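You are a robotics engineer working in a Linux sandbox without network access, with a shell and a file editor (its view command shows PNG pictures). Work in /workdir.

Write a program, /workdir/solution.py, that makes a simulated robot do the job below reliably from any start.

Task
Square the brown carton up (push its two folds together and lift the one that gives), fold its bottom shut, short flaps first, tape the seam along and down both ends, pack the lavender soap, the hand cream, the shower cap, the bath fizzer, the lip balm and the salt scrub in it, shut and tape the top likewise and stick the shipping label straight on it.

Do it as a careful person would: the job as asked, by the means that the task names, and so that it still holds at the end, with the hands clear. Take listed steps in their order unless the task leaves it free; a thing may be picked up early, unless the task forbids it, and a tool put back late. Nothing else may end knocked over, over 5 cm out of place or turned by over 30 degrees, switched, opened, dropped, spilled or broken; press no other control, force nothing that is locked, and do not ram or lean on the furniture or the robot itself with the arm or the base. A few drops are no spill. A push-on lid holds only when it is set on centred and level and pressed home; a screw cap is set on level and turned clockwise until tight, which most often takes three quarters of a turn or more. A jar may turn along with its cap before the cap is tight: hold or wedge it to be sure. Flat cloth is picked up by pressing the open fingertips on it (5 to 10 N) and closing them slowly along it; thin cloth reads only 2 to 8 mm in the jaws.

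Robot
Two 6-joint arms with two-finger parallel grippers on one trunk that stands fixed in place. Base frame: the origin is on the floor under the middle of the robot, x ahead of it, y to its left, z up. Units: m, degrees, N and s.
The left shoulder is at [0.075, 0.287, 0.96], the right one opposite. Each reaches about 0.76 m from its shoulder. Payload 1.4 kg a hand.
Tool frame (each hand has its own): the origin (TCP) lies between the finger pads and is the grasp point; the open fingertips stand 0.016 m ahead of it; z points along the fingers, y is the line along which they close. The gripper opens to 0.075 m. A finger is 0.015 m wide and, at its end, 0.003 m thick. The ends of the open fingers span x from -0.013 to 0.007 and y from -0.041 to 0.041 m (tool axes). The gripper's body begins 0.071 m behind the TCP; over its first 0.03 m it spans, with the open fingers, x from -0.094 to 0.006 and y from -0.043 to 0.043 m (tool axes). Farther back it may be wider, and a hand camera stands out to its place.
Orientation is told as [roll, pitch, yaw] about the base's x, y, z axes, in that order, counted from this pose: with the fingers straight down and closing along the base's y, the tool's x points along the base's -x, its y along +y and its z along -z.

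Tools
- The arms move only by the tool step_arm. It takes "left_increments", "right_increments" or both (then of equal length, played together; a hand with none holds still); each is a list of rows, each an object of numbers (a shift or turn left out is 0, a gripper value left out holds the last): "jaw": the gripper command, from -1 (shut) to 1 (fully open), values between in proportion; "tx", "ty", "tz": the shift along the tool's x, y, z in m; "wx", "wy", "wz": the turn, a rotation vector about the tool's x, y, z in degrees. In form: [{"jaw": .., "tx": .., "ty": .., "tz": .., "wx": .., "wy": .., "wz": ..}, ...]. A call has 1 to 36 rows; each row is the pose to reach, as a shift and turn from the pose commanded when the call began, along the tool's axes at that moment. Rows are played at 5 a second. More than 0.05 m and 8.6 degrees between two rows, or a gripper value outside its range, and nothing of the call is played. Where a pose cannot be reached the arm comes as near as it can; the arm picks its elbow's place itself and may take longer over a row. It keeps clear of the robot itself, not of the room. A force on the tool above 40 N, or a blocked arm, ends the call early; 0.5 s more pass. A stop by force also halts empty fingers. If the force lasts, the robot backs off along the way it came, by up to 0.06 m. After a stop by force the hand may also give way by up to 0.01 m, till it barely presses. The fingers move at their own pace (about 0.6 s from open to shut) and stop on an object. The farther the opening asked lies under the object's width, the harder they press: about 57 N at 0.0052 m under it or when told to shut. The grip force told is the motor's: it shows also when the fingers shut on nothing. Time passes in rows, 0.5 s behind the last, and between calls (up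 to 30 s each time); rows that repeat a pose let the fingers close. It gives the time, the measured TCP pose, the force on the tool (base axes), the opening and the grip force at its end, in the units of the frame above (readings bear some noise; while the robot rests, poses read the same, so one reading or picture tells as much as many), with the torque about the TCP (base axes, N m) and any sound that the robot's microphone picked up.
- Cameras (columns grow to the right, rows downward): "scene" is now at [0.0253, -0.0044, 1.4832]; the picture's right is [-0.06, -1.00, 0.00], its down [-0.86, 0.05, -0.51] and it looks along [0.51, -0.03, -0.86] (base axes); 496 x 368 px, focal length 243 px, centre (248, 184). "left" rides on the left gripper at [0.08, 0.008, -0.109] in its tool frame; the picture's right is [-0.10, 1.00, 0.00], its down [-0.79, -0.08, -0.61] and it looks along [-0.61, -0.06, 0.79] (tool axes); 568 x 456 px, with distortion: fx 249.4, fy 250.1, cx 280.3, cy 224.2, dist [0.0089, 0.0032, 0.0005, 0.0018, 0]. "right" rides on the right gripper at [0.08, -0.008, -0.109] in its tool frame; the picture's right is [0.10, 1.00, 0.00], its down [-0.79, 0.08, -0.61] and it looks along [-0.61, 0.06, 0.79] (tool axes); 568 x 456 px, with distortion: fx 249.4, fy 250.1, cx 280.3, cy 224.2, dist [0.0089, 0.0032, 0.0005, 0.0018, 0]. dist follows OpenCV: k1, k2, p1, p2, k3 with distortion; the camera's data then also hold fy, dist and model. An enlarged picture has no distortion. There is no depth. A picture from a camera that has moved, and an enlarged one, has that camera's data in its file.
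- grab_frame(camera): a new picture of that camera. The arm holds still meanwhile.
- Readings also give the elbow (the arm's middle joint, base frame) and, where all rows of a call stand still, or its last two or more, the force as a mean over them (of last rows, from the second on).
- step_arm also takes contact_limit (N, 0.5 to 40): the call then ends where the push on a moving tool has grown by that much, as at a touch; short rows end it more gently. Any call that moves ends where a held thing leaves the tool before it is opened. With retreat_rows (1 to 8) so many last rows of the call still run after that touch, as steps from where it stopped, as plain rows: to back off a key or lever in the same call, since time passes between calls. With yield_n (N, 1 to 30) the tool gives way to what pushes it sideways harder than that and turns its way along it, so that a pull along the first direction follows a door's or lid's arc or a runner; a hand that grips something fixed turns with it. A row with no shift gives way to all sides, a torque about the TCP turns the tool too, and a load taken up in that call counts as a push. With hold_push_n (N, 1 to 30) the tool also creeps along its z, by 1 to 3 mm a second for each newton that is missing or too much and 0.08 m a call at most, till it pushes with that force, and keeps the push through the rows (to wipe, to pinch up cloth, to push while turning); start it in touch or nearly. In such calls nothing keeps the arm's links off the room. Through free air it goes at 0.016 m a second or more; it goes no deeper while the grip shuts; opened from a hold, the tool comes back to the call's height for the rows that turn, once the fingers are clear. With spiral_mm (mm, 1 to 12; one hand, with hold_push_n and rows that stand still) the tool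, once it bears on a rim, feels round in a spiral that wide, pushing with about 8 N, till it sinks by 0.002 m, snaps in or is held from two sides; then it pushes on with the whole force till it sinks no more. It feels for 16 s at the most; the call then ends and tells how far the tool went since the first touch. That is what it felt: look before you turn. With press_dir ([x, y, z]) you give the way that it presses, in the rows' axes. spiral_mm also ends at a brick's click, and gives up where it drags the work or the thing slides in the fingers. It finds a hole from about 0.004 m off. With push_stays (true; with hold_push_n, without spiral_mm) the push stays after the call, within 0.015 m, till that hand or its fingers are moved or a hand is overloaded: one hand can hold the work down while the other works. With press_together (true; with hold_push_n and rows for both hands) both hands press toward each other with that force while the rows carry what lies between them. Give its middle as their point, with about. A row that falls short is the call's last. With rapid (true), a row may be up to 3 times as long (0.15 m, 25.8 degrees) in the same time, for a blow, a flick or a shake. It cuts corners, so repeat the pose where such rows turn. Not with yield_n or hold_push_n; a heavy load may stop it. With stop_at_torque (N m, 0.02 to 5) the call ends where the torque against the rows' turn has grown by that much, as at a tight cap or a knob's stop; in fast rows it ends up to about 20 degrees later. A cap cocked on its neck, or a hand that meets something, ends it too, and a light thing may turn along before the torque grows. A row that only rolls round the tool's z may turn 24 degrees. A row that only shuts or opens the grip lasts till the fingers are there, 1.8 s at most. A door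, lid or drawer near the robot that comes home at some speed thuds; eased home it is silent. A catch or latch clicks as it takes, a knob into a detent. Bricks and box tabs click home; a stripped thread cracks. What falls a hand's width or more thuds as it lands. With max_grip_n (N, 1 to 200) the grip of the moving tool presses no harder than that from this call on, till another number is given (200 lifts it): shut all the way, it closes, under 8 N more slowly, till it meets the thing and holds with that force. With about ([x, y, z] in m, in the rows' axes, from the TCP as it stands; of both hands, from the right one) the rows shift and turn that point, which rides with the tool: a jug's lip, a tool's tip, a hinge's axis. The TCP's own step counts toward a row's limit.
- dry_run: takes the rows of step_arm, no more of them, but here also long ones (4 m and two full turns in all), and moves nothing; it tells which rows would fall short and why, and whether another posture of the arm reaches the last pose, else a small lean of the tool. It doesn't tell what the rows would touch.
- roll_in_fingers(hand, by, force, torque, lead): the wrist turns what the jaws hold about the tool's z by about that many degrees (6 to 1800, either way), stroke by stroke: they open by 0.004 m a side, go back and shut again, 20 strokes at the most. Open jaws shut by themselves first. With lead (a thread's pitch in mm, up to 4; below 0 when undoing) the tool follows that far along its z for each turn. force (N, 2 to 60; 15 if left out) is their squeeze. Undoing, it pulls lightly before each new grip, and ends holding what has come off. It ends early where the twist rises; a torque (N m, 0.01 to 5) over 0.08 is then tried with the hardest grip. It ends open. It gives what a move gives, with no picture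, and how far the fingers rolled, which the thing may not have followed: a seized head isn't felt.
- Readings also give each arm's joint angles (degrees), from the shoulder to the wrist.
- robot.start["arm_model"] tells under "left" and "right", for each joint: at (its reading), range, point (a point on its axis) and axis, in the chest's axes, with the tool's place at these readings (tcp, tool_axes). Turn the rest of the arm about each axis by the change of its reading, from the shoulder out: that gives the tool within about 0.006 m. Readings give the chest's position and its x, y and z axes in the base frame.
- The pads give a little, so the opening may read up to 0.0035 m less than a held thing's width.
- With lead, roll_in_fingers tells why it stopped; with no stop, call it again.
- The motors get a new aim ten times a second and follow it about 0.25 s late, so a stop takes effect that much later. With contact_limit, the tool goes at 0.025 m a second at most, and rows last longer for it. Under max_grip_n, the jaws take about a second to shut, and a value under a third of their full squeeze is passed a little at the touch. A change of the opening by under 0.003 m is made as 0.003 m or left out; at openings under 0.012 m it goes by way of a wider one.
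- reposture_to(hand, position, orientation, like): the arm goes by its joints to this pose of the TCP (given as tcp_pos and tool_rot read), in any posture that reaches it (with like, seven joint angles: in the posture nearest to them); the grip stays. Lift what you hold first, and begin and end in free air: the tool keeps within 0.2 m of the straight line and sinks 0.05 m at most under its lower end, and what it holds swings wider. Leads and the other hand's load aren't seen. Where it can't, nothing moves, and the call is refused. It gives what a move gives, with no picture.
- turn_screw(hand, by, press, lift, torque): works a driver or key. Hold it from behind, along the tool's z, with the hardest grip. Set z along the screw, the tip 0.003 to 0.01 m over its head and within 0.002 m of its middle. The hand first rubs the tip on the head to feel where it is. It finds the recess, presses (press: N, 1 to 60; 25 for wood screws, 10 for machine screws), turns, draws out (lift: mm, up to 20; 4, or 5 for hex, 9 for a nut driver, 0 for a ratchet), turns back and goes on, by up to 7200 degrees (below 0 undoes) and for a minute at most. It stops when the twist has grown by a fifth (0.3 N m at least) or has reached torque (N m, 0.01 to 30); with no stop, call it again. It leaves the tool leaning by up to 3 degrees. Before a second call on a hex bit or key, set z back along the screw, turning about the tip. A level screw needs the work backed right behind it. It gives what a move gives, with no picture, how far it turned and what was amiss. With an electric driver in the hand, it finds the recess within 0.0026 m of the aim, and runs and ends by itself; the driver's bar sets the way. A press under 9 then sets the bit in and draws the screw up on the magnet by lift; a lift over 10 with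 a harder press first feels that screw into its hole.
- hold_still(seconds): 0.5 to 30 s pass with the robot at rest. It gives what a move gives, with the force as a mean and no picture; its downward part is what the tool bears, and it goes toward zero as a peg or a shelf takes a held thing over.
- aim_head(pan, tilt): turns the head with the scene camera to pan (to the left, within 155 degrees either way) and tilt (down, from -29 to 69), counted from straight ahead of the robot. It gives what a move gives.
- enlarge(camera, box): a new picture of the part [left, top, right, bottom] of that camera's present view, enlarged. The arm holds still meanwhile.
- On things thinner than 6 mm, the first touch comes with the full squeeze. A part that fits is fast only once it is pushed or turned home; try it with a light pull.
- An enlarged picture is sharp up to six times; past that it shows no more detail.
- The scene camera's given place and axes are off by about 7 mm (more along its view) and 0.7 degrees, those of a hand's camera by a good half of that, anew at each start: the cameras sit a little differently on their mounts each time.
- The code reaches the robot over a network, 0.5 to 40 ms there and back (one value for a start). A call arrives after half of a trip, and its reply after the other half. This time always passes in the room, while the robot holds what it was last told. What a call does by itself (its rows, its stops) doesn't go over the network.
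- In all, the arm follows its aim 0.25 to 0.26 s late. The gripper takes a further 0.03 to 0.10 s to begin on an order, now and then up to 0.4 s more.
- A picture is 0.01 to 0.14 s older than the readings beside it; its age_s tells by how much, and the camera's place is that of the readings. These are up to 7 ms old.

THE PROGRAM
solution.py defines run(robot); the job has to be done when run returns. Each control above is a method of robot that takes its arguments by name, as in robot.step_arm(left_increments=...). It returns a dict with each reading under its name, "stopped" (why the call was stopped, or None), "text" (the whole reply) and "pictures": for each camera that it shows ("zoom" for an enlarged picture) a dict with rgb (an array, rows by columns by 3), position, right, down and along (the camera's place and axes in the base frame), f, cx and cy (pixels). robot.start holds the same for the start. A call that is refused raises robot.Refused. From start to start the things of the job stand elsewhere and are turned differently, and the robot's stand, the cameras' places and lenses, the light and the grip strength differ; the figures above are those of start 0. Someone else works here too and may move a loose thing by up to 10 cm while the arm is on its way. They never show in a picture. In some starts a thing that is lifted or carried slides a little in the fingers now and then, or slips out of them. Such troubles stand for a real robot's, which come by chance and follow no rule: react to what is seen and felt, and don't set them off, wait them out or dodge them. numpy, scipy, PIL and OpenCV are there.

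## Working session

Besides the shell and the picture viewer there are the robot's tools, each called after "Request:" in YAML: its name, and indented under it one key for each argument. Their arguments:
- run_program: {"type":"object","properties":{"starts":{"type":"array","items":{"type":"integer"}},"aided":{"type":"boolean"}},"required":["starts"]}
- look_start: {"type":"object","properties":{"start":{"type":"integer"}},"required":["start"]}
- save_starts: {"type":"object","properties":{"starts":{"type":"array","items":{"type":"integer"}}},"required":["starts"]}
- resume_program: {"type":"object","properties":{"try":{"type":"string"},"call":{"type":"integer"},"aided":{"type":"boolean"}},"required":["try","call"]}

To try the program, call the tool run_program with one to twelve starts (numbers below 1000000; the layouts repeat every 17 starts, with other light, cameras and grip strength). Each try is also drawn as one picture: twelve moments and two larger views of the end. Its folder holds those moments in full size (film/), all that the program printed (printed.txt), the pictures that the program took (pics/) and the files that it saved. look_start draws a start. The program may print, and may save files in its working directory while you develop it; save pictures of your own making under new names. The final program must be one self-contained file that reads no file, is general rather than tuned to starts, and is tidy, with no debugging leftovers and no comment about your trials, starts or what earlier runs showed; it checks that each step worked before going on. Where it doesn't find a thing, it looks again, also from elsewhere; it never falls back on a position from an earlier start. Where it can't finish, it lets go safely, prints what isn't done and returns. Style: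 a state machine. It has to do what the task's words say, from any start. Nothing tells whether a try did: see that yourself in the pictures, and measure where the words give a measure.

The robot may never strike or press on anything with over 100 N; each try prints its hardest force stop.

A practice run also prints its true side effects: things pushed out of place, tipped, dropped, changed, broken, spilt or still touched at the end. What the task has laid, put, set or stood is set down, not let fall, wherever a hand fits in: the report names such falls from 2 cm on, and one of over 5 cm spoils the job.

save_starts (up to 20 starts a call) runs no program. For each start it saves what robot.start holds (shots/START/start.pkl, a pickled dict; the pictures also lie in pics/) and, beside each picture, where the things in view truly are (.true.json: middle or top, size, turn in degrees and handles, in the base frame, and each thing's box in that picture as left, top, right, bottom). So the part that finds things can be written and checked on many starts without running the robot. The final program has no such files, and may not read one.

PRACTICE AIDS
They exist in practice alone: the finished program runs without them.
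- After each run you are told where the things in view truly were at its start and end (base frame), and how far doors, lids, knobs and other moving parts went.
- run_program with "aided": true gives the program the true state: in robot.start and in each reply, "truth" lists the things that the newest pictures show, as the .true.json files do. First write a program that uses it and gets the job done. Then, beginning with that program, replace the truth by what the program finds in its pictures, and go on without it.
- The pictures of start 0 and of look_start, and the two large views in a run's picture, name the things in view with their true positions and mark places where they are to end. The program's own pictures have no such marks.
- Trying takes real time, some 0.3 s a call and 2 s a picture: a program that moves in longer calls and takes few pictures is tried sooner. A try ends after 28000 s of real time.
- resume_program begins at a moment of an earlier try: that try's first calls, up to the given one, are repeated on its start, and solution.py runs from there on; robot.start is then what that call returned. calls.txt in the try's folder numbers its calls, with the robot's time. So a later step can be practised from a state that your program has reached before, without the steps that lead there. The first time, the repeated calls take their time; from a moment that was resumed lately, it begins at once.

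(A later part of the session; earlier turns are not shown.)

```bash
cd /workdir/src; cat o_job.py dev_rig.py
```

```text
# ----------------------------------------------------------------- the job

class Job:
    """A state machine. Each state does one step and checks it; the next one follows from what is seen and what has been done."""

    STEPS = {'calibrate': 'measuring the cameras and arms', 'survey': 'finding the things', 'lay_out': 'making room round the carton',
             'square': 'squaring the carton up', 'overbend': 'bending its walls square', 'stand': 'standing it on end',
             'ready_gun': 'laying the tape gun ready', 'near_flap': 'folding the first short flap', 'far_flap': 'folding the second short flap',
             'right_flap': 'folding the first long flap', 'left_flap': 'folding the second long flap', 'tape': 'taping the seam',
             'tip_over': 'tipping the carton over', 'set_upright': 'setting it upright',
             'pack': 'packing', 'peel': 'peeling the label off its feeder', 'label': 'laying the label on', 'rub': 'rubbing it down',
             'tidy': 'putting the tape gun back'}
    TRIES = 4

    def __init__(self, g):
        self.g, self.done, self.failures = g, set(), Counter()
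        self.retry = 0          # how often the present step has failed
        self.gun_home, self.gun_spot, self.slides = None, None, 0

    def state(self):
        g, carton, done = self.g, self.g.carton, self.done
        top = carton.way == UPRIGHT
        wanted = {'calibrate': 'calibrate' not in done, 'survey': 'survey' not in done}
        if carton.way == LYING:
            wanted |= {'lay_out': 'lay_out' not in done, 'square': carton.angle < 25, 'overbend': carton.angle < 68, 'stand': True}
        wanted |= {'ready_gun': UPRIGHT not in carton.taped and not gun_lies_at(g, self.gun_spot), 'tip_over': carton.way == STANDING and carton.taped,
                   'set_upright': carton.way == SIDEWAYS, 'pack': top and g.goods}
        if carton.way not in carton.taped:
            wanted |= {name: (name, top) not in done for name in ('near_flap', 'far_flap', 'right_flap', 'left_flap', 'tape')}
        wanted |= {name: name not in done for name in ('peel', 'label', 'rub', 'tidy')}
        return next((name for name, needed in wanted.items() if needed), None)

    def run(self):
        while state := self.state():
            self.g.enter(self, state)  # dev
            occasion = state, self.g.carton.way == UPRIGHT, len(self.g.goods)
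            self.retry = self.failures[occasion]
            try:
                getattr(self, state)()
            except (Trouble, self.g.robot.Refused) as trouble:
                print(f'Trouble with {self.STEPS[state]}: {trouble}')
                log('TROUBLE', state, trouble); self.g.show()  # dev
                self.failures[occasion] += 1
                if self.g.strict: return  # dev
                self.recover()
                if self.failures[occasion] >= self.TRIES:
                    print(f'Not done: {self.STEPS[state]}, and all that comes after it.')
                    return
        print('The job is done.')

    def attempt(self, step, subject):
        for _ in range(2):
            try:
                return step(subject)
            except (Trouble, self.g.robot.Refused) as trouble:
                print(f'Trouble while starting afresh: {trouble}')
                log('TROUBLE recover', step.__name__, trouble)  # dev

    def recover(self):
        """Lets go, takes the hands out of the way and looks at everything anew."""
        g = self.g
        for step, h in ((g.let_go, 'left'), (g.let_go, 'right'), (g.park, 'right'), (g.park, 'left')):
            self.attempt(step, h)
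        for thing in sorted(g.things, key=lambda thing: thing.lost):
            self.attempt(g.review, thing)

    def see_carton(self):
        self.g.stand_back(*HANDS)
        self.g.look(self.g.carton)
        return self.g.carton

    def calibrate(self):
        self.g.eyes.calibrate()
        self.done.add('calibrate')

    def survey(self):
        self.g.survey()
        self.gun_home = self.g.gun.x
        self.done.add('survey')

    def lay_out(self):
        g = self.g
        goal, cost = squaring_place(g)
        log('   lay out', g.carton.x[:3], best_shift(g), '->', goal, cost)  # dev
        if self.slides == 3 or best_shift(g)[1] < squaring_cost(g, goal[None])[0] + 0.25 * (1 + self.slides):
            self.done.add('lay_out')
            return
        self.slides += 1
        slide_flat(g, flat(*goal[:3]))
        g.look(g.carton)

    def square(self):
        g = self.g
        push_folds(g, best_shift(g)[0], min(1.4, 1 + 0.2 * self.retry))
        g.look(g.carton)
        if g.carton.angle < 25:
            raise Trouble('the carton has not opened')

    def overbend(self):
        overbend(self.g)
        if self.see_carton().angle < 68:
            raise Trouble('the carton has sprung back too far')

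    def stand(self):
        stand_up(self.g, 'right', STANDING, closing_place(self.g, WALL + FLAP) @ pose(HALF[1] * cos(self.g.carton.angle) * X))
        if self.see_carton().way != STANDING:
            raise Trouble('the carton does not stand')

    def ready_gun(self):
        self.gun_spot = gun_place(self.g, self.gun_home)
        move_gun(self.g, self.gun_spot)

    def folded(self, state, which, least):
        carton = self.see_carton()
        if carton.flaps[which] < least:
            raise Trouble('the flap has sprung back')
        self.done.add((state, carton.way == UPRIGHT))

    def near_flap(self):
        crease_short(self.g, NEAR, closing_place(self.g, self.g.carton.rim))
        self.folded('near_flap', NEAR, 45)

    def far_flap(self):
        crease_short(self.g, FAR, closing_place(self.g, self.g.carton.rim))
        self.folded('far_flap', FAR, 55)

    def right_flap(self):
        crease_first_long(self.g)
        self.folded('right_flap', RIGHT, 15)

    def left_flap(self):
        crease_second_long(self.g)
        self.folded('left_flap', LEFT, 15)

    def tape(self):
        g, carton, hand = self.g, self.g.carton, np.r_[hand_balls(0.02), gun_load(TO_TAPE).balls]
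        shut_long(g, swept('left', [gun_pose(carton.frame, x, carton.rim + z, 0) for x, z in ((-0.145, -LEG), (-0.125, 0.02), (-0.075, 0.015))], hand))
        whole = tape(g, LEG + 0.01 * self.retry)
        lift_off(g, 'right')
        g.stand_back('right')
        g.put_back('left')
        carton.taped.add(carton.way)
        self.see_carton()
        if not (whole or self.retry >= 2) or not tape_holds(g):
            carton.taped.remove(carton.way)
            raise Trouble('the tape does not hold the seam shut')

    def tip_over(self):
        g = self.g
        goal = tipping_place(g)
        for tilt in (0, 90):
            if tilt or np.any(gap(g.carton.frame, goal) > (0.02, 6)):
                carry(g, goal, tilt)
                self.see_carton()
        if g.carton.way == STANDING:
            raise Trouble('the carton has not tipped over')

    def set_upright(self):
        stand_up(self.g, 'left', UPRIGHT, packing_place(self.g))
        if self.see_carton().way != UPRIGHT:
            raise Trouble('the carton does not stand')

    def pack(self):
        g, good = self.g, self.g.goods[0]
        if g.in_carton(good):
            print(f'The {good.name} has fallen into the carton{", as far as can be told" * good.lost}.')
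            g.stow(good, good.size.max())
        elif good.lost:
            g.find(good)
        else:
            pack(g, good)
        if not g.goods:
            self.see_carton()

    def peel(self):
        g = self.g
        peel_label(g)
        g.travel('left', shifted(laying_way(g)[0], 0.04 * Z))
        if find_label(g, g.feeder.frame @ pose(0.076 * Z), (0.013, 0.013, 6)) is not None:
            raise Trouble('the label is still on its feeder')
        g.feeder.shape = BARE_FEEDER
        self.done.add('peel')

    def label(self):
        lay_label(self.g)
        self.done.add('label')

    def see_label(self):
        L = find_label(self.g, self.see_carton().frame @ ON_CARTON, (0.04, 0.04, 20))
        if L is None:
            raise Trouble('the label is not seen on the carton')
        return L

    def rub(self):
        rub_label(self.g, self.see_label())
        askew = gap(self.see_label(), self.g.carton.frame)[1]
        if askew > 5:
            print(f'Not done: the label is {askew:.0f} degrees askew.')
        self.done.add('rub')

    def tidy(self):
        move_gun(self.g, self.gun_home)
        for h in HANDS:
            self.g.park(h)
        self.done.add('tidy')
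import pickle, os, time, sys, glob
np.set_printoptions(precision=4, suppress=True, linewidth=170)
def log(*a):
    with open('log.txt', 'a') as f: print(*a, file=f)
def each(run, name):
    with open(f'/workdir/runs/{run}/{name}.pkl', 'rb') as f:
        while True:
            try: yield pickle.load(f)
            except EOFError: return
def cam_pose(pic): return pose(pic['position'], np.column_stack([pic['right'], pic['down'], pic['along']]))
def mm(p): return (np.asarray(p) * 1000).round().astype(int)
def true_carton(T, way):
    T = {t['name'][13:]: t for t in T if t['name'].startswith('brown carton')}
    def now(n, d=0): return T[n]['now'] if n in T else d
    th = now('left wall', now('right wall', 180 - now('back wall', 90))); c = T.get('')
    if way == SIDEWAYS: return None
    order = {STANDING: 'left front right back', UPRIGHT: 'right front left back', LYING: 'left back right front'}[way].split()
    ends = ('top', 'bottom') if way == UPRIGHT else ('bottom', 'top')
    fl = [now(f'{n} {e} flap', np.nan) for e in ends for n in order]
    if way == LYING: return V(*c['centre'][:2], c['yaw'] + 90, th, *fl) if c else None
    if way == UPRIGHT and 'inside' in T: return V(*T['inside']['top'][:2], wrap(T['inside']['yaw'] - 30, 180) + 30, 90, *fl)
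    if not c: return None
    R = turn(Z, c['yaw'] + 180 * (way == STANDING)); return V(*(V(*c['centre'][:2]) + (R @ V(-0.075 * cos(th), -0.075 * sin(th) - 0.00175, 0))[:2]), wrap(c['yaw'] + 180 * (way == STANDING)), th, *fl)
def truths(T):
    out = {}
    if 'red tape gun' in T: t = T['red tape gun']; out['tape gun'] = spot_of(flat(*t['centre'][:2], t['yaw']) @ pose(V(0.1393, -0.05, 0) + ROLL))
    if 'shipping label' in T: t = T['shipping label']; out['label feeder'] = V(*t['centre'][:2], t['yaw'] + 90)
    if 'gift tray' in T: t = T['gift tray']; out['tray'] = V(*t['centre'][:2], t['yaw'])
    if 'carton leaflet' in T: t = T['carton leaflet']; out['leaflet'] = spot_of(flat(*t['centre'][:2], t['yaw'] + 90) @ pose([-.0965, 0, 0]))
    for good in GOODS:
        if good[0] in T: t = T[good[0]]; out[good[0]] = V(*t['centre'][:2], t['yaw'])
    return out
def brief(x): return ' '.join(f'{v:.0f}' for v in (*x[:2] * 1000, *x[2:8]))
class Dev(Bench):
    strict, snaps, stop_at = True, True, ()
    def __init__(self, robot):
        self.n = 0; self.fresh = []; super().__init__(robot)
    def call(self, name, **kw):
        r = super().call(name, **kw); self.n += 1
        if 'truth' in r and r['pictures']: self.fresh = r['truth']
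        if name == 'step_arm':
            extra = [l for l in r['text'].split('\n') if not l.startswith(('t:', 'stops so far', 'left_', 'right_', 'chest', 'head', 'left joints', 'right joints'))]
            if extra: log('   call', self.n, '|', ' / '.join(extra).replace("the force on the tool changed by as much as was asked; the commanded pose now lies on the row's line, as far along as the tool got", 'CONTACT')[:300])
        return r
    def everything(self): return [self.carton, self.gun, self.feeder, self.tray, self.leaflet]
    def enter(self, job, state):
        log(f'== {state} call {self.n} t {self.last.get("t", 0):.0f} cpu {time.process_time():.0f}')
        d = {k: getattr(self, k) for k in ('bias', 'push', 'drag', 'sent', 'aim', 'n', 'edge', 'heap')}
        d.update(stamp=stamp(self.last), state=state, SHIFT=SHIFT, ZERO=ZERO, mount=self.eyes.mount, whole={k: v for k, v in self.eyes.whole.__dict__.items() if k not in ('nearest', 'tints')}, way=self.carton.way, taped=self.carton.taped,
                 x={t.name: t.x for t in self.everything() + self.goods}, things=[t.name for t in self.things], lie={t.name: (t.shapes + [t.shape]).index(t.shape) for t in self.everything() + self.goods}, job={k: v for k, v in job.__dict__.items() if k != 'g'})
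        with open('states.pkl', 'ab') as f: pickle.dump(d, f)
        if state in self.stop_at: raise SystemExit
    def restore(self, job, d):
        self.__dict__.update({k: d[k] for k in ('bias', 'push', 'drag', 'sent', 'aim', 'n', 'edge')}); SHIFT.update(d['SHIFT']); ZERO.update(d['ZERO'])
        self.eyes.mount = d['mount']; self.eyes.whole = View.__new__(View); self.eyes.whole.__dict__.update(d['whole']); self.carton.shape = CARTON[d['way']]; self.carton.taped = d.get('taped', set())
        self.goods = [t for t in self.goods if t.name in d['x']]
        for t in self.everything() + self.goods:
            t.x = np.r_[d['x'][t.name], np.zeros(len(t.x))][:len(t.x)]; t.lost = t.name not in d['things']
            if 'lie' in d: t.shape = (t.shapes + [BARE_FEEDER])[d['lie'][t.name]]
        self.things = [t for t in self.everything() + self.goods if t.name in d['things']]; job.__dict__.update(d['job']); job.failures = Counter(job.failures); self.heap = d.get('heap', .036)
        if 'lie' not in d:
            self.edge = np.r_[self.edge, -.4]
            self.gun.x = spot_of(flat(*self.gun.x) @ pose(ROLL)); job.failures = dict.fromkeys(job.STEPS, 0)
            job.gun_spot = self.gun.x if job.gun_home is not None else None
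            job.gun_home = self.gun.x if job.gun_home is None else spot_of(job.gun_home @ pose(ROLL))
    def report(self, thing, fits, views):
        ev, mean, count, shape, x = max(fits, key=lambda f: f[0])
        true = true_carton(self.fresh, CARTON.index(shape)) if thing is self.carton else truths({t['name']: t for t in self.fresh}).get(thing.name)
        log(f'      [{self.n}] see {thing.name}: {brief(x)} r{mean:.2f} n{count}', *[f'({f[0]:.0f})' for f in fits if len(fits) > 1], '' if true is None else '| true ' + brief(true))
        with open('fits.pkl', 'ab') as f: pickle.dump((self.n, thing.name, CARTON.index(shape) if thing is self.carton else None, thing.x, x, true, [(v.T, v.f, v.c, v.arms, cv2.imencode('.png', v.rgb)[1]) for v in views]), f)
    def show(self, tag='', hands=HANDS, F=None):
        out = []
        for h in hands:
            T = self.tcp(h); R = np.eye(3) if F is None else F[:3, :3].T; p = at(T, self.load[h].point); p = p if F is None else at(inv(F), p)
            out.append(f"{h[0]} {mm(p)} e{mm(-R @ self.error(h))} {gap(T, self.aim[h])[1]:.0f}d F{(R @ self.force(h)).round().astype(int)} w{self.width(h) * 1000:.0f}")
        log(f'[{self.n}] {tag}', ' | '.join(out))
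    def snap(self, p, times=2.5):
        if not self.snaps: return
        u, v = self.eyes.whole.pixel(p); H, W = self.eyes.whole.rgb.shape[:2]; a, b = W / times / 2, H / times / 2
        u = np.clip(u, a, W - a); v = np.clip(v, b, H - b)
        self.call('enlarge', camera='scene', box=[int(u - a), int(v - b), int(u + a), int(v + b)])
        true = true_carton(self.fresh, self.carton.way); log(f'      [{self.n}] snap', '' if true is None else brief(true))
def check(h, Ts, blocks=(), width=0.0, other=None, tag=''):
    Q, room = ik(h, np.array(Ts))
    log('   check', tag, h, 'room', room.round(), 'apart', mm(clearance(*balls(h, Q, hand_balls(width)), [], other)) if other is not None else '')
def resumed(robot):
    """The saved state that fits robot.start, if this is a resumed try."""
    if robot.start['t'] < 1: return None
    for f in sorted(glob.glob('/workdir/runs/*/states.pkl'))[::-1]:
        for d in each(f.split('/')[-2], 'states'):
            if 'stamp' in d and np.allclose(d['stamp'], stamp(robot.start), atol=2e-4): return d
    raise RuntimeError('no state')
def stamp(r): return np.r_[r['left_tcp_pos'], r['right_tcp_pos']]
def run(robot):
    d = resumed(robot)
    if d: Eyes.__init__ = lambda self, g: setattr(self, 'g', g)
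    g = Dev(robot); job = Job(g)
    if d: g.restore(job, d)
    try: trial(g, job)
    except SystemExit: pass
```

```bash
cd /workdir/src; cat a_geo.py b_plan.py
```

```text
from collections import Counter
from contextlib import suppress
from functools import partial

import cv2
import numpy as np
from scipy import sparse
from scipy.sparse.csgraph import connected_components
from scipy.spatial.transform import Rotation

# ---------------------------------------------------------------- geometry

X, Y, Z = np.eye(3)
DOWN = np.diag([-1.0, 1, -1])
TABLE = 0.74


class Trouble(Exception):
    """A step did not work."""


def V(*a):
    return np.array(a, float)


def unit(v):
    return np.asarray(v, float) / np.linalg.norm(v)


def sin(deg):
    return np.sin(np.radians(deg))


def cos(deg):
    return np.cos(np.radians(deg))


def wrap(deg, period=360):
    return (deg + period / 2) % period - period / 2


def heading(v):
    return np.degrees(np.arctan2(v[1], v[0]))


def turn(axis, deg):
    return Rotation.from_rotvec(unit(axis) * np.radians(deg)).as_matrix()


def spin(k, deg):
    """Turns about axis k by an angle or an array of angles."""
    R = np.zeros(np.shape(deg) + (3, 3))
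    i, j = (k + 1) % 3, (k + 2) % 3
    R[..., k, k] = 1
    R[..., i, i] = R[..., j, j] = cos(deg)
    R[..., j, i], R[..., i, j] = sin(deg), -sin(deg)
    return R


def axes(z, x=None, y=None):
    z = unit(z)
    x = np.cross(y, z) if x is None else x
    x = unit(x - z * np.dot(x, z))
    return np.column_stack([x, np.cross(z, x), z])


def pose(p=(0, 0, 0), R=np.eye(3)):
    """A pose, or an array of them."""
    T = np.tile(np.eye(4), np.shape(p)[:-1] + (1, 1))
    T[..., :3, :3], T[..., :3, 3] = R, p
    return T


def flat(x, y, yaw, z=TABLE):
    """A level frame, or an array of them."""
    x, y, yaw, z = np.broadcast_arrays(x, y, yaw, z)
    return pose(np.stack([x, y, z], -1), spin(2, yaw))


def spot_of(T):
    return V(T[0, 3], T[1, 3], heading(T[:3, 0]))


def inv(T):
    return pose(-T[:3, :3].T @ T[:3, 3], T[:3, :3].T)


def at(T, p):
    return np.asarray(p, float) @ T[:3, :3].T + T[:3, 3]


def shifted(T, d):
    return pose(T[:3, 3] + d, T[:3, :3])


def about(T, point, axis, deg):
    R = turn(axis, deg)
    return pose(point + R @ (T[:3, 3] - point), R @ T[:3, :3])


def rotvec(R):
    return Rotation.from_matrix(R).as_rotvec()


def gap(A, B):
    """Distance and angle between two poses."""
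    return V(np.linalg.norm(A[:3, 3] - B[:3, 3]), np.degrees(np.linalg.norm(rotvec(A[:3, :3].T @ B[:3, :3]))))


def blend(A, B, s):
    R = Rotation.from_rotvec(rotvec(A[:3, :3].T @ B[:3, :3]) * s).as_matrix()
    return pose(A[:3, 3] + s * (B[:3, 3] - A[:3, 3]), A[:3, :3] @ R)


def leaning(lean, pitch=0):
    """The axes of a tool that points down, to the left by lean and ahead by pitch."""
    return spin(0, lean) @ spin(1, -pitch) @ DOWN


def block(T, lo, hi):
    """A box given by two corners in the frame T."""
    return inv(T @ pose((V(*lo) + V(*hi)) / 2)), np.abs(V(*hi) - V(*lo)) / 2


# -------------------------------------------------------------- kinematics

HANDS = ('left', 'right')
SIDE = {'left': 1.0, 'right': -1.0}
OTHER = {'left': 'right', 'right': 'left'}
FLANGE = np.array([[0.0, 0, 1], [0, 1, 0], [-1, 0, 0]])
TOOL = V(0.044, 0, 0.1663)
TIP = V(0, 0, 0.016)
LIMITS = np.array([[-148, 173], [-88, 118], [2, 175], [-88, 88], [2, 178], [-118, 118.0]])
SHOULDER = {h: V(0.06, 0.3 * s, 0.96) for h, s in SIDE.items()}
SHIFT = {h: np.zeros(3) for h in HANDS}            # how far each arm's foot truly lies from that
ZERO = {h: np.zeros(6) for h in HANDS}             # and each joint from its reading; both are measured at the start
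SERVO = np.radians(V(350, 330, 330, 17, 17, 10))   # N m per degree between a joint and its command
FLEX = V(0, 0.04, 0.04, 0.45, 0.85, 0.8)           # degrees per N m that the motors do not read
GUARDED = V((-0.052, 0, -0.103), (-0.021, 0, -0.043))     # the robot keeps these points of a tool 6.5 cm from the plate that the arms stand on


def rpy(angles):
    return Rotation.from_euler('xyz', angles, degrees=True).as_matrix() @ DOWN


def tip(p, R, side=0.0):
    """The tool pose that has its fingertips, or the one at tool y = side, at p."""
    return pose(np.asarray(p, float) - R @ (TIP + Y * side), R)


def tip_of(T, side=0.0):
    return at(T, TIP + Y * side)


def links(h, Q):
    """For postures Q: the places of the joints from the shoulder out, and the axes of the link behind each."""
    s = SIDE[h]
    R1 = spin(2, -s * Q[..., 0])
    R2 = R1 @ spin(1, Q[..., 1])
    R3 = R2 @ spin(1, Q[..., 2] - 90)
    R4 = R3 @ spin(1, Q[..., 3])
    R5 = R4 @ spin(2, s * (Q[..., 4] - 90)) @ spin(0, -s * Q[..., 5]) @ FLANGE
    shoulder = SHOULDER[h] + SHIFT[h] + R1 @ V(0.02, 0, 0)
    elbow = shoulder + R2 @ V(0, 0, 0.264)
    wrist = elbow + R3 @ V(0.245, 0, 0.06)
    return (shoulder, elbow, wrist, wrist + R4 @ V(0.074, 0, 0)), (R2, R3, R4, R5)


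def fk(h, q):
    p, R = links(h, q)
    return pose(p[3] + R[3] @ TOOL, R[3])


def ik(h, T):
    """The postures for tool poses, and the room that each leaves to the nearest limit (about in degrees)."""
    s, R = SIDE[h], T[..., :3, :3]
    w = T[..., :3, 3] - R @ TOOL - SHOULDER[h] - SHIFT[h]
    swing = np.degrees(np.arctan2(w[..., 1], w[..., 0]))
    M = spin(2, -swing) @ R @ FLANGE.T
    yaw = np.degrees(np.arcsin(np.clip(M[..., 1, 0], -1, 1)))
    pitch = np.degrees(np.arctan2(-M[..., 2, 0], M[..., 0, 0]))
    roll = np.degrees(np.arctan2(-M[..., 1, 2], M[..., 1, 1]))
    out, up = np.hypot(w[..., 0], w[..., 1]) - 0.02 - 0.074 * cos(pitch), w[..., 2] + 0.074 * sin(pitch)
    d, a, b = np.hypot(out, up), 0.264, np.hypot(0.245, 0.06)
    q2 = np.degrees(np.arctan2(out, up) - np.arccos(np.clip((a * a + d * d - b * b) / (2 * a * d), -1, 1)))
    q3 = 180 + np.degrees(np.arctan2(0.06, 0.245) - np.arccos(np.clip((a * a + b * b - d * d) / (2 * a * b), -1, 1)))
    Q = np.stack([-s * swing, q2, q3, wrap(pitch - q2 - q3 + 90), 90 + s * yaw, -s * roll], -1)
    stretch, axis = a + b - d, np.hypot(w[..., 0], w[..., 1]) - 0.06
    turning = np.minimum(Q - ZERO[h] - LIMITS[:, 0], LIMITS[:, 1] + ZERO[h] - Q).min(-1)
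    guarded = T[..., None, :3, 3] + GUARDED @ np.swapaxes(R, -1, -2) - SHIFT[h] - 0.876 * Z
    guard = np.linalg.norm(np.maximum(np.abs(guarded) - (0.157, 0.425, 0.04), 0), axis=-1).min(-1) - 0.065
    return Q, np.min([turning, 333 * stretch, 333 * axis, 1000 * guard], 0)


def jacobian(h, q, point):
    """The motion of a point on the tool, and the tool's turn, for a radian of each joint."""
    s = SIDE[h]
    p, R = links(h, q)
    axis = np.array([-s * Z, R[0][:, 1], R[0][:, 1], R[0][:, 1], s * R[2][:, 2], -s * R[3][:, 2]])
    origin = np.array([SHOULDER[h] + SHIFT[h], *p, p[3]])
    return np.r_[np.cross(axis, point - origin).T, axis.T]


def weight(h, q):
    """The torques of the arm's own weight on its joints."""
    (shoulder, elbow, wrist, flange), R = links(h, q)
    parts = [(1.0, (shoulder + elbow) / 2, 2), (0.9, (elbow + wrist) / 2, 3), (0.4, wrist, 3), (0.4, flange, 4),
             (0.8, flange + R[3] @ (TOOL + V(-0.032, 0, -0.092)), 6)]
    return sum(-9.81 * mass * jacobian(h, q, p)[2] * (np.arange(6) < n) for mass, p, n in parts)


# ---------------------------------------------------------------- planning

FIXED = [block(pose(), (-0.08, -0.425, 0.85), (0.157, 0.425, 0.895)), block(pose(), (-0.075, -0.035, 0.89), (0, 0.035, 1.6)),
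         block(pose(), (-0.08, -0.07, 1.4), (0.08, 0.07, 1.6)), block(pose(), (0.1, -1, 0.6), (1.2, 1, TABLE))]
POSTURES = np.array([turn(spin(2, way) @ X, lean) @ spin(2, roll) @ DOWN for lean in range(0, 71, 10)
                     for way in np.linspace(0, 360, max(1, int(36 * sin(lean))), endpoint=False) for roll in range(0, 360, 15)])


def hand_balls(width, skip=0):
    """Balls (x, y, z, radius in the tool frame) that stand for a gripper; of each finger so many rows are skipped, from its tip."""
    finger = ((0.0145, -0.008, 0.0015), (0.003, -0.014, 0.003), (-0.01, -0.022, 0.0045), (-0.03, -0.048, 0.0075),
              (-0.045, -0.074, 0.01), (-0.06, -0.1, 0.012))
    out = [(x, s * (width / 2 + r), z, r) for s in (-1, 1) for z, back, r in finger[skip:]
           for x in np.linspace(back + r, 0.006 - r, 2 + int(-back / 0.03))]
    out += [(x, y, -0.081, 0.011) for x in np.linspace(-0.084, -0.004, 4) for y in (-0.033, 0, 0.033)]
    out += [(-0.044, 0, z, 0.036) for z in (-0.115, -0.14)]
    return np.array(out + [(0.088, 0, -0.12, 0.02)] + [(x, 0, -0.13, 0.01) for x in (0.005, 0.03, 0.055)])


def balls(h, Q, hand):
    """Centres (postures x balls x 3) and radii of the balls that stand for an arm."""
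    (shoulder, elbow, wrist, flange), R = links(h, np.atleast_2d(Q))
    root = elbow + R[1] @ V(0.05, 0, 0.06)
    arm = [shoulder + (elbow - shoulder) * k for k in (0.5, 0.75, 1)] + [root + (wrist - root) * k for k in np.linspace(0, 1, 6)]
    arm += [flange + R[2] @ (Z * z) for z in (0, 0.04, 0.07)]
    tool = flange[:, None] + (hand[:, :3] + TOOL) @ R[3].transpose(0, 2, 1)
    return np.concatenate([np.stack(arm, 1), tool], 1), np.r_[0.05, 0.05, 0.06, [0.04] * 5, 0.047, [0.04] * 3, hand[:, 3]]


def swept(h, poses, hand):
    """The balls of an arm at all of the tool's poses."""
    P, r = balls(h, ik(h, np.array(poses))[0], hand)
    return np.concatenate(P), np.tile(r, len(P))


def clearance(P, r, blocks, other=None):
    """The least distance, up to 6 cm, of each posture's balls from the boxes and from the balls of the other arm."""
    best, lo, hi = np.full(len(P), 0.06), P.min(0), P.max(0)
    for Ti, half in blocks:
        near = np.all(np.abs(at(Ti, (lo + hi) / 2)) - (hi - lo) / 2 @ np.abs(Ti[:3, :3]).T - half < r[:, None] + 0.06, 1)
        if near.any():
            x, y, z = np.moveaxis(np.abs(at(Ti, P[:, near])) - half, -1, 0)
            outside = np.sqrt(np.maximum(x, 0) ** 2 + np.maximum(y, 0) ** 2 + np.maximum(z, 0) ** 2)
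            best = np.minimum(best, (outside + np.minimum(np.maximum(x, np.maximum(y, z)), 0) - r[near]).min(1))
    if other is not None:
        O, radius = other
        d = np.sqrt(np.maximum((P * P).sum(-1)[..., None] + (O * O).sum(-1) - 2 * P @ O.T, 0))
        best = np.minimum(best, (d - r[:, None] - radius).min((1, 2)))
    return best


def lack(value, wanted):
    return np.maximum(0, 1 - value / wanted) ** 2


def route(h, start, goal, hand, blocks, other, margin=0.025):
    """Postures from start to goal that keep the margin, or as much of it as the two ends allow."""
    scale, rng = V(1.5, 1.5, 1.2, 0.7, 0.6, 0.4), np.random.default_rng(0)
    least = min(5, ik(h, fk(h, np.array([start, goal])))[1].min() - 1)

    def free(Q):
        same, room = ik(h, fk(h, np.atleast_2d(Q)))
        return np.where((room > least) & (np.abs(same - Q).max(-1) < 1), clearance(*balls(h, Q, hand), blocks, other), -1)

    def clear(a, b):
        Q = a + (b - a) * np.linspace(0, 1, 2 + int(np.abs((b - a) * scale).max() / 3))[:, None]
        near_ends = [c + 0.0005 * np.linalg.norm((Q - q) * scale, axis=1) for c, q in zip(ends, (start, goal))]
        return np.all(free(Q) >= np.minimum(margin, np.minimum(*near_ends)))

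    def length(way):
        """How far the hand goes with its load, and how high."""
        Q = np.concatenate([np.linspace(a, b, 6) for a, b in zip(way, way[1:])])
        P = (fk(h, Q) @ np.r_[hand[-1, :3], 1])[:, :3]
        return np.linalg.norm(np.diff(P, axis=0), axis=1) @ (0.3 + P[1:, 2] - TABLE) + 0.001 * np.linalg.norm(np.diff(Q, axis=0) * scale, axis=1).sum()

    def tighten(way):
        for k in range(200 * (len(way) - 2)):
            i = 1 + k % (len(way) - 2)
            a, q, b = way[i - 1:i + 2]
            p = q + rng.random(6) * (rng.random(6) < 0.3) * ((a + b) / 2 - q) + rng.normal(size=6) * rng.uniform(0, 6) / scale
            if length([a, p, b]) < length([a, q, b]) - 0.002 and clear(a, p) and clear(p, b):
                way[i] = p
        return way

    ends = np.minimum(free([start, goal]) - 0.002, margin)
    if clear(start, goal):
        return [start, goal]
    trees = [[start]], [[goal]]
    for k in range(2000):
        q = start + (goal - start) * rng.uniform(-0.1, 1.1) + rng.normal(size=6) * (6 + k * 0.04) / scale
        q = np.clip(q, LIMITS[:, 0] + 6, LIMITS[:, 1] - 6)
        if free(q)[0] < margin:
            continue
        near = [min(tree, key=lambda way: np.linalg.norm((way[-1] - q) * scale) + 10 * len(way)) for tree in trees]
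        linked = [clear(way[-1], q) for way in near]
        if all(linked):
            way, out, i = near[0] + [q] + near[1][::-1], [start], 0
            while i < len(way) - 1:
                i = next(j for j in range(len(way) - 1, i, -1) if j == i + 1 or clear(way[i], way[j]))
                out.append(way[i])
            return tighten(out)
        for tree, way, ok in zip(trees, near, linked):
            if ok:
                tree.append(way + [q])
    raise Trouble(f'there is no free way for the {h} arm')


def trace(g, h, points, scenes, other=None, width=0.0, cost_of=None):
    """Tool poses that take the fingertips through the points with reach and clearance to spare, turning little on the way."""
    R, blocks, stages = POSTURES, FIXED + g.boxes(g.carton), []
    quat = Rotation.from_matrix(R).as_quat()
    for k, p in enumerate(points):
        T, hand = pose(p - R @ TIP, R), hand_balls(np.broadcast_to(width, len(points))[k], skip=2)
        Q, room = ik(h, T)
        ok = np.flatnonzero(room > min(2, room.max() - 3))
        cost = 2 * lack(room[ok], 20) + (0 if cost_of is None else cost_of(k, R[ok]))
        clear = clearance(*balls(h, Q[ok], hand), blocks + scenes[k % len(scenes)])
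        cost += 2 * lack(clear, 0.015)
        keep = np.argsort(cost)[:400]
        ok, cost, clear, back = ok[keep], cost[keep], clear[keep], None
        if other is not None:
            apart = clearance(*balls(h, Q[ok], hand), [], other)
            cost += 3 * lack(apart, 0.035)
            clear = np.minimum(clear, apart)  # dev
        if stages:
            move = np.degrees(2 * np.arccos(np.minimum(1, np.abs(quat[ok] @ quat[stages[-1][0]].T))))
            total = stages[-1][1] + move / 60 + 0.3 * (move / 20) ** 2
            back, cost = total.argmin(1), cost + total.min(1)
        stages.append((ok, cost, back, T[ok], room[ok], clear))
    i, out = stages[-1][1].argmin(), []
    notes = []  # dev
    for _, _, back, T, room, clear in stages[::-1]:
        out.append(T[i])
        notes.append(f'{room[i]:.0f}/{clear[i] * 1000:.0f}')  # dev
        i = i if back is None else back[i]
    log('   trace', h, round(stages[-1][1].min(), 1), *notes[::-1])  # dev
    return out[::-1]


def merits(g, h, options, scenes=((),), width=0.0, other=None, cost=0.0, hand=None, but=None, most=400):
    """For paths (options x steps x poses): how much reach and clearance they have to spare, less their cost; from 1 on it is ample.

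    The thing that is worked on, the carton unless it is given as but, counts only by the boxes in scenes, for each step."""
    Q, room = ik(h, np.asarray(options))
    room, hand = room.min(1), hand_balls(width, skip=2) if hand is None else hand
    ok = np.argsort(np.broadcast_to(cost, len(room)) - np.minimum(room, 20) / 15)[:most]
    clear, apart, blocks = np.full(len(room), -1.0), np.full(len(room), 0.06), FIXED + g.boxes(but or g.carton)
    steps = [balls(h, Q[ok, k], hand) for k in range(Q.shape[1])]
    clear[ok] = np.min([clearance(*b, blocks + list(scenes[k % len(scenes)])) for k, b in enumerate(steps)], 0)
    apart[ok] = np.min([clearance(*b, [], other) for b in steps], 0)
    spare = np.array([room / 15, clear / 0.01, apart / 0.03])
    g.spared = room, clear, apart  # dev
    return np.minimum(spare.min(0), 1) + 0.1 * np.minimum(spare, 2).sum(0) - 0.3 - cost


def choose(g, h, options, *args, **more):
    i = int(merits(g, h, options, *args, **more).argmax())
    log('   choose', sys._getframe(1).f_code.co_name, h, i, 'room %.0f clear %.0f apart %.0f' % tuple(v[i] * k for v, k in zip(g.spared, (1, 1000, 1000))))  # dev
    return i


def crowding(g, thing, F, body, tools, margin=0.03, overhang=0):
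    """For level frames F of a thing: how much its body's points lack clearance and table, and its tool poses reach and clearance.

    Each of the tools is a hand, the poses of which it needs any one, and the hand's balls."""
    blocks, P = g.boxes(thing), body @ F[:, :3, :3].transpose(0, 2, 1) + F[:, None, :3, 3]
    cost = 3 * lack(clearance(P, np.zeros(len(body)), blocks), margin) + 3 * lack(g.inside_table(P).min(1) + overhang, 0.02)
    for h, options, hand in tools:
        Q, room = ik(h, (F[:, None] @ np.array(options)).reshape(-1, 4, 4))
        cost += (lack(room, 20) + lack(clearance(*balls(h, Q, hand), FIXED[:3] + blocks), 0.02)).reshape(len(F), -1).min(1)
    return cost


def cheapest(cost, near, spread):
    """The row of numbers with the least cost, and that cost; rows are drawn ever closer round the best so far."""
    rng, best = np.random.default_rng(0), V(*near)
    for share in (1, 0.6, 0.35, 0.2, 0.1):
        rows = np.r_[[best], best + share * V(*spread) * rng.normal(size=(100, len(best)))]
        costs = cost(rows)
        best = rows[costs.argmin()]
    return best, costs.min()
```

```bash
cd /workdir/src; cat c_arms.py d_carton.py g_shapes.py
```

```text
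# -------------------------------------------------------------------- arms

class Load:
    """What a hand holds, in its tool frame: balls that stand for it, its mass and middle, and the point that does the work."""

    def __init__(self, balls=np.zeros((0, 4)), mass=0.0, middle=TIP, point=TIP):
        self.balls, self.mass, self.middle, self.point = balls, mass, middle, point
        self.thing, self.width, self.home = None, 0.0, None     # the thing, the jaws' opening on it, the tool's pose to set it down


EMPTY = Load()


class Arms:
    """The two arms, addressed by where the tools truly are.

    The joints are soft, so each command is the aim plus a bias that is learnt from the readings
    as the arm goes, plus the lead that it takes to push with a wanted force."""

    def __init__(self, robot):
        self.robot, self.last, self.heard = robot, robot.start, ''
        self.bias = {h: np.zeros(6) for h in HANDS}
        self.push = {h: np.zeros(3) for h in HANDS}
        self.drag = {h: np.zeros(3) for h in HANDS}
        self.load = dict.fromkeys(HANDS, EMPTY)
        self.sent, self.adrift = {h: self.read(h) for h in HANDS}, set()
        self.aim = {h: self.tcp(h) for h in HANDS}

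    def boxes(self, *but):
        """What there is to keep clear of."""
        return []

    def lose(self, h):
        """Notes that what a hand held has slipped from it."""
        self.load[h] = EMPTY

    def correct(self, h, shift, zero):
        self.sent[h] = shifted(self.sent[h], shift)
        SHIFT[h] += shift
        ZERO[h] += zero
        self.relax(h)

    def call(self, name, **args):
        reply = getattr(self.robot, name)(**args)
        if 'left_tcp_pos' in reply:
            self.last = reply
        self.heard += ''.join(line for line in reply['text'].splitlines() if line.startswith('heard'))
        return reply

    def read(self, h):
        return pose(self.last[h + '_tcp_pos'] + SHIFT[h], rpy(self.last[h + '_tool_rot']))

    def width(self, h):
        return self.last[h + '_width']

    def strain(self, h):
        """The torques with which the motors press toward their command."""
        return SERVO * (ik(h, self.sent[h])[0] - ik(h, self.read(h))[0])

    def joints(self, h):
        q = ik(h, self.read(h))[0]
        return q + ZERO[h] + FLEX * (weight(h, q) - self.strain(h))

    def tcp(self, h):
        return fk(h, self.joints(h))

    def force(self, h):
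        """The force with which the tool pushes on its work."""
        return -np.array(self.last[h + '_force']) - 9.81 * self.load[h].mass * Z

    def body(self, h, loaded=True):
        P, r = balls(h, self.joints(h), np.r_[hand_balls(self.width(h)), (self.load[h] if loaded else EMPTY).balls])
        return P[0], r

    def command(self, h, T):
        q, load = ik(h, T)[0], self.load[h]
        torque = jacobian(h, q, at(T, load.point))[:3].T @ (self.push[h] + self.drag[h]) + 9.81 * load.mass * jacobian(h, q, at(T, load.middle))[2]
        lead = torque * (1 / SERVO + FLEX)
        return fk(h, q - ZERO[h] - FLEX * weight(h, q) + self.bias[h] + lead)

    def move(self, paths, v=0.2, w=40, rest=0, width=None, **options):
        """Takes each hand through its list of poses, together."""
        paths = {h: P if isinstance(P, list) else [P] for h, P in paths.items()}
        rows = {h: [(self.sent[h], self.aim[h])] for h in paths}
        for k in range(max(map(len, paths.values()))):
            goal = {h: P[min(k, len(P) - 1)] for h, P in paths.items()}
            ends = {h: (rows[h][-1], (self.command(h, T), T)) for h, T in goal.items()}
            n = max(1, int(np.ceil(max(max(gap(a[0], b[0]) * 5 / (v, w)) for a, b in ends.values()) - 0.01)))
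            for h, (a, b) in ends.items():
                rows[h] += [(blend(a[0], b[0], i / n), blend(a[1], b[1], i / n)) for i in range(1, n + 1)]
        rows = {h: R[1:] + R[-1:] * rest for h, R in rows.items()}
        for k in range(0, max(map(len, rows.values())), 36):
            self.send({h: R[k:k + 36] for h, R in rows.items()}, width or {}, options)

    def send(self, rows, width, options):
        args = {}
        for h, R in rows.items():
            steps = [inv(self.sent[h]) @ T for T, _ in R]
            values = [map(float, (*D[:3, 3], *np.degrees(rotvec(D[:3, :3])))) for D in steps]
            jaw = {'jaw': float(np.clip(width[h] / 0.0375 - 1, -1, 1))} if h in width else {}
            args[h + '_increments'] = [dict(zip(('tx', 'ty', 'tz', 'wx', 'wy', 'wz'), row), **jaw) for row in values]
        reply = self.call('step_arm', **args, **options)
        for h, R in rows.items():
            self.sent[h], self.aim[h] = R[-1]
            short = h + ' hand out of reach' in reply['text']
            if reply['stopped'] or short:
                self.adrift.add(h)
            if reply['stopped'] or (short and any(gap(self.sent[h], self.read(h)) > (0.005, 2))):
                self.sent[h] = self.read(h)
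                self.relax(h)
        for h, load in self.load.items():
            if self.width(h) < load.width - 0.008 or load is not EMPTY and f'({h} hand): the held thing left' in reply['text']:
                self.lose(h)
                raise Trouble(f'something has slipped from the {h} hand')
        if reply['stopped']:
            raise Trouble(reply['stopped'])
        if 'would meet' in reply['text']:
            raise Trouble('an arm is in the way of the other')

    def anchor(self, h):
        """After a move that fell short the robot's command is known only roughly; in free air it can be set outright."""
        angles = Rotation.from_matrix(self.sent[h][:3, :3] @ DOWN.T).as_euler('xyz', degrees=True)
        with suppress(self.robot.Refused):
            self.call('reposture_to', hand=h, position=(self.sent[h][:3, 3] - SHIFT[h]).tolist(), orientation=angles.tolist(),
                      like=list(self.last[h + '_joint angles']))
            self.adrift.remove(h)

    def error(self, h):
        return at(self.aim[h], self.load[h].point) - at(self.tcp(h), self.load[h].point)

    def learn(self, h, most, gain=0.7):
        """Adds to the bias what the tool is off its aim, or off its force along a wanted push; most (N) bounds it."""
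        T, wanted = self.tcp(h), np.linalg.norm(self.push[h])
        J = jacobian(h, self.joints(h), at(T, self.load[h].point))
        error = np.r_[self.error(h), rotvec(self.aim[h][:3, :3] @ T[:3, :3].T)]
        n = self.push[h] / max(wanted, 1e-9)
        error[:3] -= n * (n @ error[:3])
        step = np.degrees(np.linalg.lstsq(J, error, rcond=0.01)[0]) + J[:3].T @ n * (wanted - n @ self.force(h)) / SERVO
        bound = (V(2, 2, 2, 0.3, 0.3, 0.2) + most * V(0.45, 0.45, 0.4, 0.24, 0.17, 0.08)) / SERVO + (wanted > 0) * V(2, 2, 2, 0, 0, 0)
        self.bias[h] = np.clip(self.bias[h] + gain * step, -bound, bound)

    def follow(self, paths, hold=(), most=12, v=0.08, w=30, **options):
        """Like move, but pose by pose, learning the bias on the way; the hands in hold keep their place."""
        paths = {h: P if isinstance(P, list) else [P] for h, P in paths.items()}
        for k in range(max(map(len, paths.values()))):
            goal = {h: self.aim[h] for h in hold} | {h: P[min(k, len(P) - 1)] for h, P in paths.items()}
            self.move(goal, v, w, **options)
            for h in goal:
                self.learn(h, most)

    def settle(self, *hands, near=0.0012, most=6):
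        for _ in range(4):
            if all(np.linalg.norm(self.error(h)) < near for h in hands):
                return
            for h in hands:
                self.learn(h, most)
            self.move({h: self.aim[h] for h in hands})

    def forget(self, h):
        self.bias[h], self.push[h], self.drag[h] = np.zeros(6), np.zeros(3), np.zeros(3)

    def relax(self, *hands):
        """Stops pushing: the tools are to stay where they are."""
        for h in hands:
            self.aim[h] = self.tcp(h)
            self.forget(h)

    def grip(self, h, width, rows=4, force=200):
        self.move({h: self.aim[h]}, rest=rows - 1, width={h: width}, max_grip_n=force)

    def touch(self, h, way, force, step=0.004):
        """Goes along a way step by step, till the tool meets something; tells whether it has."""
        start, before, n = self.aim[h], self.force(h), int(np.ceil(np.linalg.norm(way) / step))
        for k in range(1, n + 1):
            self.move({h: shifted(start, way * k / n)}, v=0.04)
            if unit(way) @ (self.force(h) - before) > force:
                return True
        return False

    def travel(self, h, goal, blocks=(), width=None):
        """Takes a hand through free air to a pose, round the boxes and the other arm."""
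        q, room = ik(h, goal)
        if room < 0:
            raise Trouble(f'a pose is out of reach of the {h} arm')
        hand = np.r_[hand_balls(max(self.width(h), width or 0)), self.load[h].balls]
        P, r = self.body(OTHER[h])
        way = route(h, ik(h, self.aim[h])[0], q, hand, FIXED + self.boxes() + list(blocks), (P, r + 0.015))
        self.swing({h: way}, width=None if width is None else {h: width})
        if h in self.adrift:
            self.anchor(h)

    def swing(self, ways, **options):
        """Takes arms by their joints through lists of postures, together."""
        paths, shares = {h: [] for h in ways}, np.linspace(0, 1, 11)
        for k in range(1, min(map(len, ways.values()))):
            fine = [[fk(h, Q[k - 1] + (Q[k] - Q[k - 1]) * s) for s in shares] for h, Q in ways.items()]
            n = max(1, int(np.ceil(10 * max(max(gap(A, B) * 5 / (0.21, 38)) for F in fine for A, B in zip(F, F[1:])))))
            for h, Q in ways.items():
                paths[h] += [fk(h, Q[k - 1] + (Q[k] - Q[k - 1]) * i / n) for i in range(1, n + 1)]
        for h in ways:
            self.forget(h)
        self.move(paths, v=0.245, w=42.5, **options)


PARK = {h: pose([0.1, 0.62 * s, 1.0], rpy([0, 0, 60 * s])) for h, s in SIDE.items()}
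ASIDE = {h: pose([0.3, 0.33 * s, 1.0], DOWN) for h, s in SIDE.items()}


# ------------------------------------------------------- the carton's shape

HALF = V(0.11, 0.075)      # half the inner length and width
FLAP, CARD = 0.075, 0.0035
WALL = 0.101               # height of the long walls; the short ones end CREASE lower at the shut end
CREASE = 0.005
FLOOR, RIM = 0.0075, 0.1028     # inside the upright carton; its long creases
FAR, LEFT, NEAR, RIGHT = range(4)


def flap_frame(S, rim, which, deg):
    """A flap of the standing carton S: origin in the middle of its crease, z up the flap, x out of its outer face."""
    return S @ flat(0, 0, 90 * which, 0) @ pose([HALF[which % 2], 0, rim - CREASE * (1 - which % 2)], spin(1, -deg))


def carton_blocks(S, rim, angles, solid=False):
    out = [block(S, (-0.115, -0.08, 0), (0.115, 0.08, rim))] if solid else []
    for k, deg in enumerate(angles):
        w = HALF[1 - k % 2]
        if deg is not None:
            out.append(block(flap_frame(S, rim, k, deg), (0, -w, 0), (0.004, w, FLAP)))
        if not solid:
            out.append(block(flap_frame(S, rim, k, 0), (0, -w, -rim), (0.004, w, 0)))
    return out


LYING, STANDING, SIDEWAYS, UPRIGHT = range(4)


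def carton_frames(way, x):
    """Frames of the walls and flaps. The measures: x, y, heading, the angle between the walls, the four flaps at the upper
    (or near) end, and the four at the other. A lying carton's frame is in the middle of its lowest wall."""
    angle, zero = x[:, 3], np.zeros(len(x))
    side = HALF[1] * cos(angle), HALF[1] * sin(angle)
    if way == LYING:
        B = flat(zero, -side[0], 0, CARD + side[1]) @ pose(R=np.column_stack([Y, -Z, -X]))
    else:
        B = {STANDING: pose(Z * (WALL / 2 + FLAP)), SIDEWAYS: pose(Z * (HALF[0] + CARD), spin(1, 90)), UPRIGHT: pose(Z * (RIM - WALL / 2))}[way]
    walls = [flat(HALF[0], 0, angle - 90, 0), flat(*side, 90, 0), flat(-HALF[0], 0, angle + 90, 0), flat(-side[0], -side[1], 270, 0)]
    walls = (flat(*x.T[:3]) @ B)[:, None] @ np.stack(walls, 1)
    hinges = np.tile(np.eye(4), (len(x), 8, 1, 1))
    hinges[:, :, :3, :3] = np.repeat([np.eye(3), spin(0, 180)], 4, 0) @ spin(1, -x[:, 4:])
    hinges[:, :, 0, 3], hinges[:, :, 2, 3] = CARD / 2, np.outer([1, -1], [SHORT_WALL / 2, WALL / 2] * 2).ravel()
    return np.concatenate([walls, np.tile(walls, (1, 2, 1, 1)) @ hinges], 1)


SHORT_WALL = 0.094
SHUT_BELOW = V(90, 0, 0, 0, 0, 90, 90, 90, 90)
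PANELS = [Solid((0, -w, -h / 2), (CARD, w, h / 2), step=0.011) for w, h in [(HALF[1], SHORT_WALL), (HALF[0], WALL)] * 2]
PANELS += [Solid((-CARD / 2, -w, 0), (CARD / 2, w, FLAP), step=0.011).above(0.001) for w in [HALF[1] - 0.004, HALF[0] - 0.0005] * 4]
CARTON = [Shape(PANELS, 0.22 if way == LYING else 0.15, frames=lambda x, way=way: carton_frames(way, x)) for way in range(4)]

# The gun's frame lies in the middle of its roller, with x from the handle to the nose and y toward the roll; its measures
# tell where the roll is. It is kept on its side plate, and may come to lie with that up.
ROLLER, ROLL, GUN_HALF = 0.012, V(-0.1035, 0.0595, 0), 0.029
HANDLE = Solid((-0.292, 0.0225, -0.014), (-0.163, 0.0415, 0.015), step=0.005)
GUN_PARTS = [Solid((-0.157, 0.006, -0.024), (-0.05, 0.113, 0.0245), True, 0.006), Solid((-0.1415, 0.0215, -0.026), (-0.0655, 0.0975, 0.026), True, 0.006),
             HANDLE, Solid((-0.0115, -0.0115, -0.025), (0.0115, 0.0115, 0.025), True, 0.006)]
SIDE_PLATE = Plate([(0.002, 0.005), (-0.075, 0.074), (-0.178, 0.072), (-0.178, 0.017), (-0.003, -0.002)], -GUN_HALF, -0.026)
GUN = Shape(GUN_PARTS, 0.2, (355, 0.28), base=pose(GUN_HALF * Z - ROLL))
TAPE_ROLL = Shape(GUN_PARTS[:2], 0.06, (355, 0.28), base=pose(GUN_HALF * Z - ROLL))
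GUN_OVER = Shape(GUN_PARTS + [SIDE_PLATE], 0.2, base=pose(GUN_HALF * Z, spin(0, 180)) @ pose(-ROLL))
FEEDER = Shape([Solid((-0.023, -0.059, 0), (0.082, 0.059, 0.074)), Solid((-0.0575, -0.0385, 0.075), (0.057, 0.0385, 0.0765), step=0.006)], 0.08)
BARE_FEEDER = Shape(FEEDER.solids[:1], 0.08)
TRAY = Shape([Solid((-0.11, -0.135, 0), (0.11, 0.135, 0.01))], 0.15)
TRAY_FLOOR = 0.004
LEAFLET = Shape([Solid((0, -0.21, 0), (0.002, 0.21, 0.297), step=0.012, frame=pose(R=spin(1, 30)))], 0.2)




def propped(height, x):
    """Frames of a solid with its middle at a height. The measures: x, y, heading, how much higher it lies, and its two tilts."""
    return (flat(*x.T[:3], TABLE + height + np.maximum(x[:, 3], -TRAY_FLOOR)) @ pose(np.zeros((len(x), 3)), spin(0, x[:, 4]) @ spin(1, x[:, 5])))[:, None]
```

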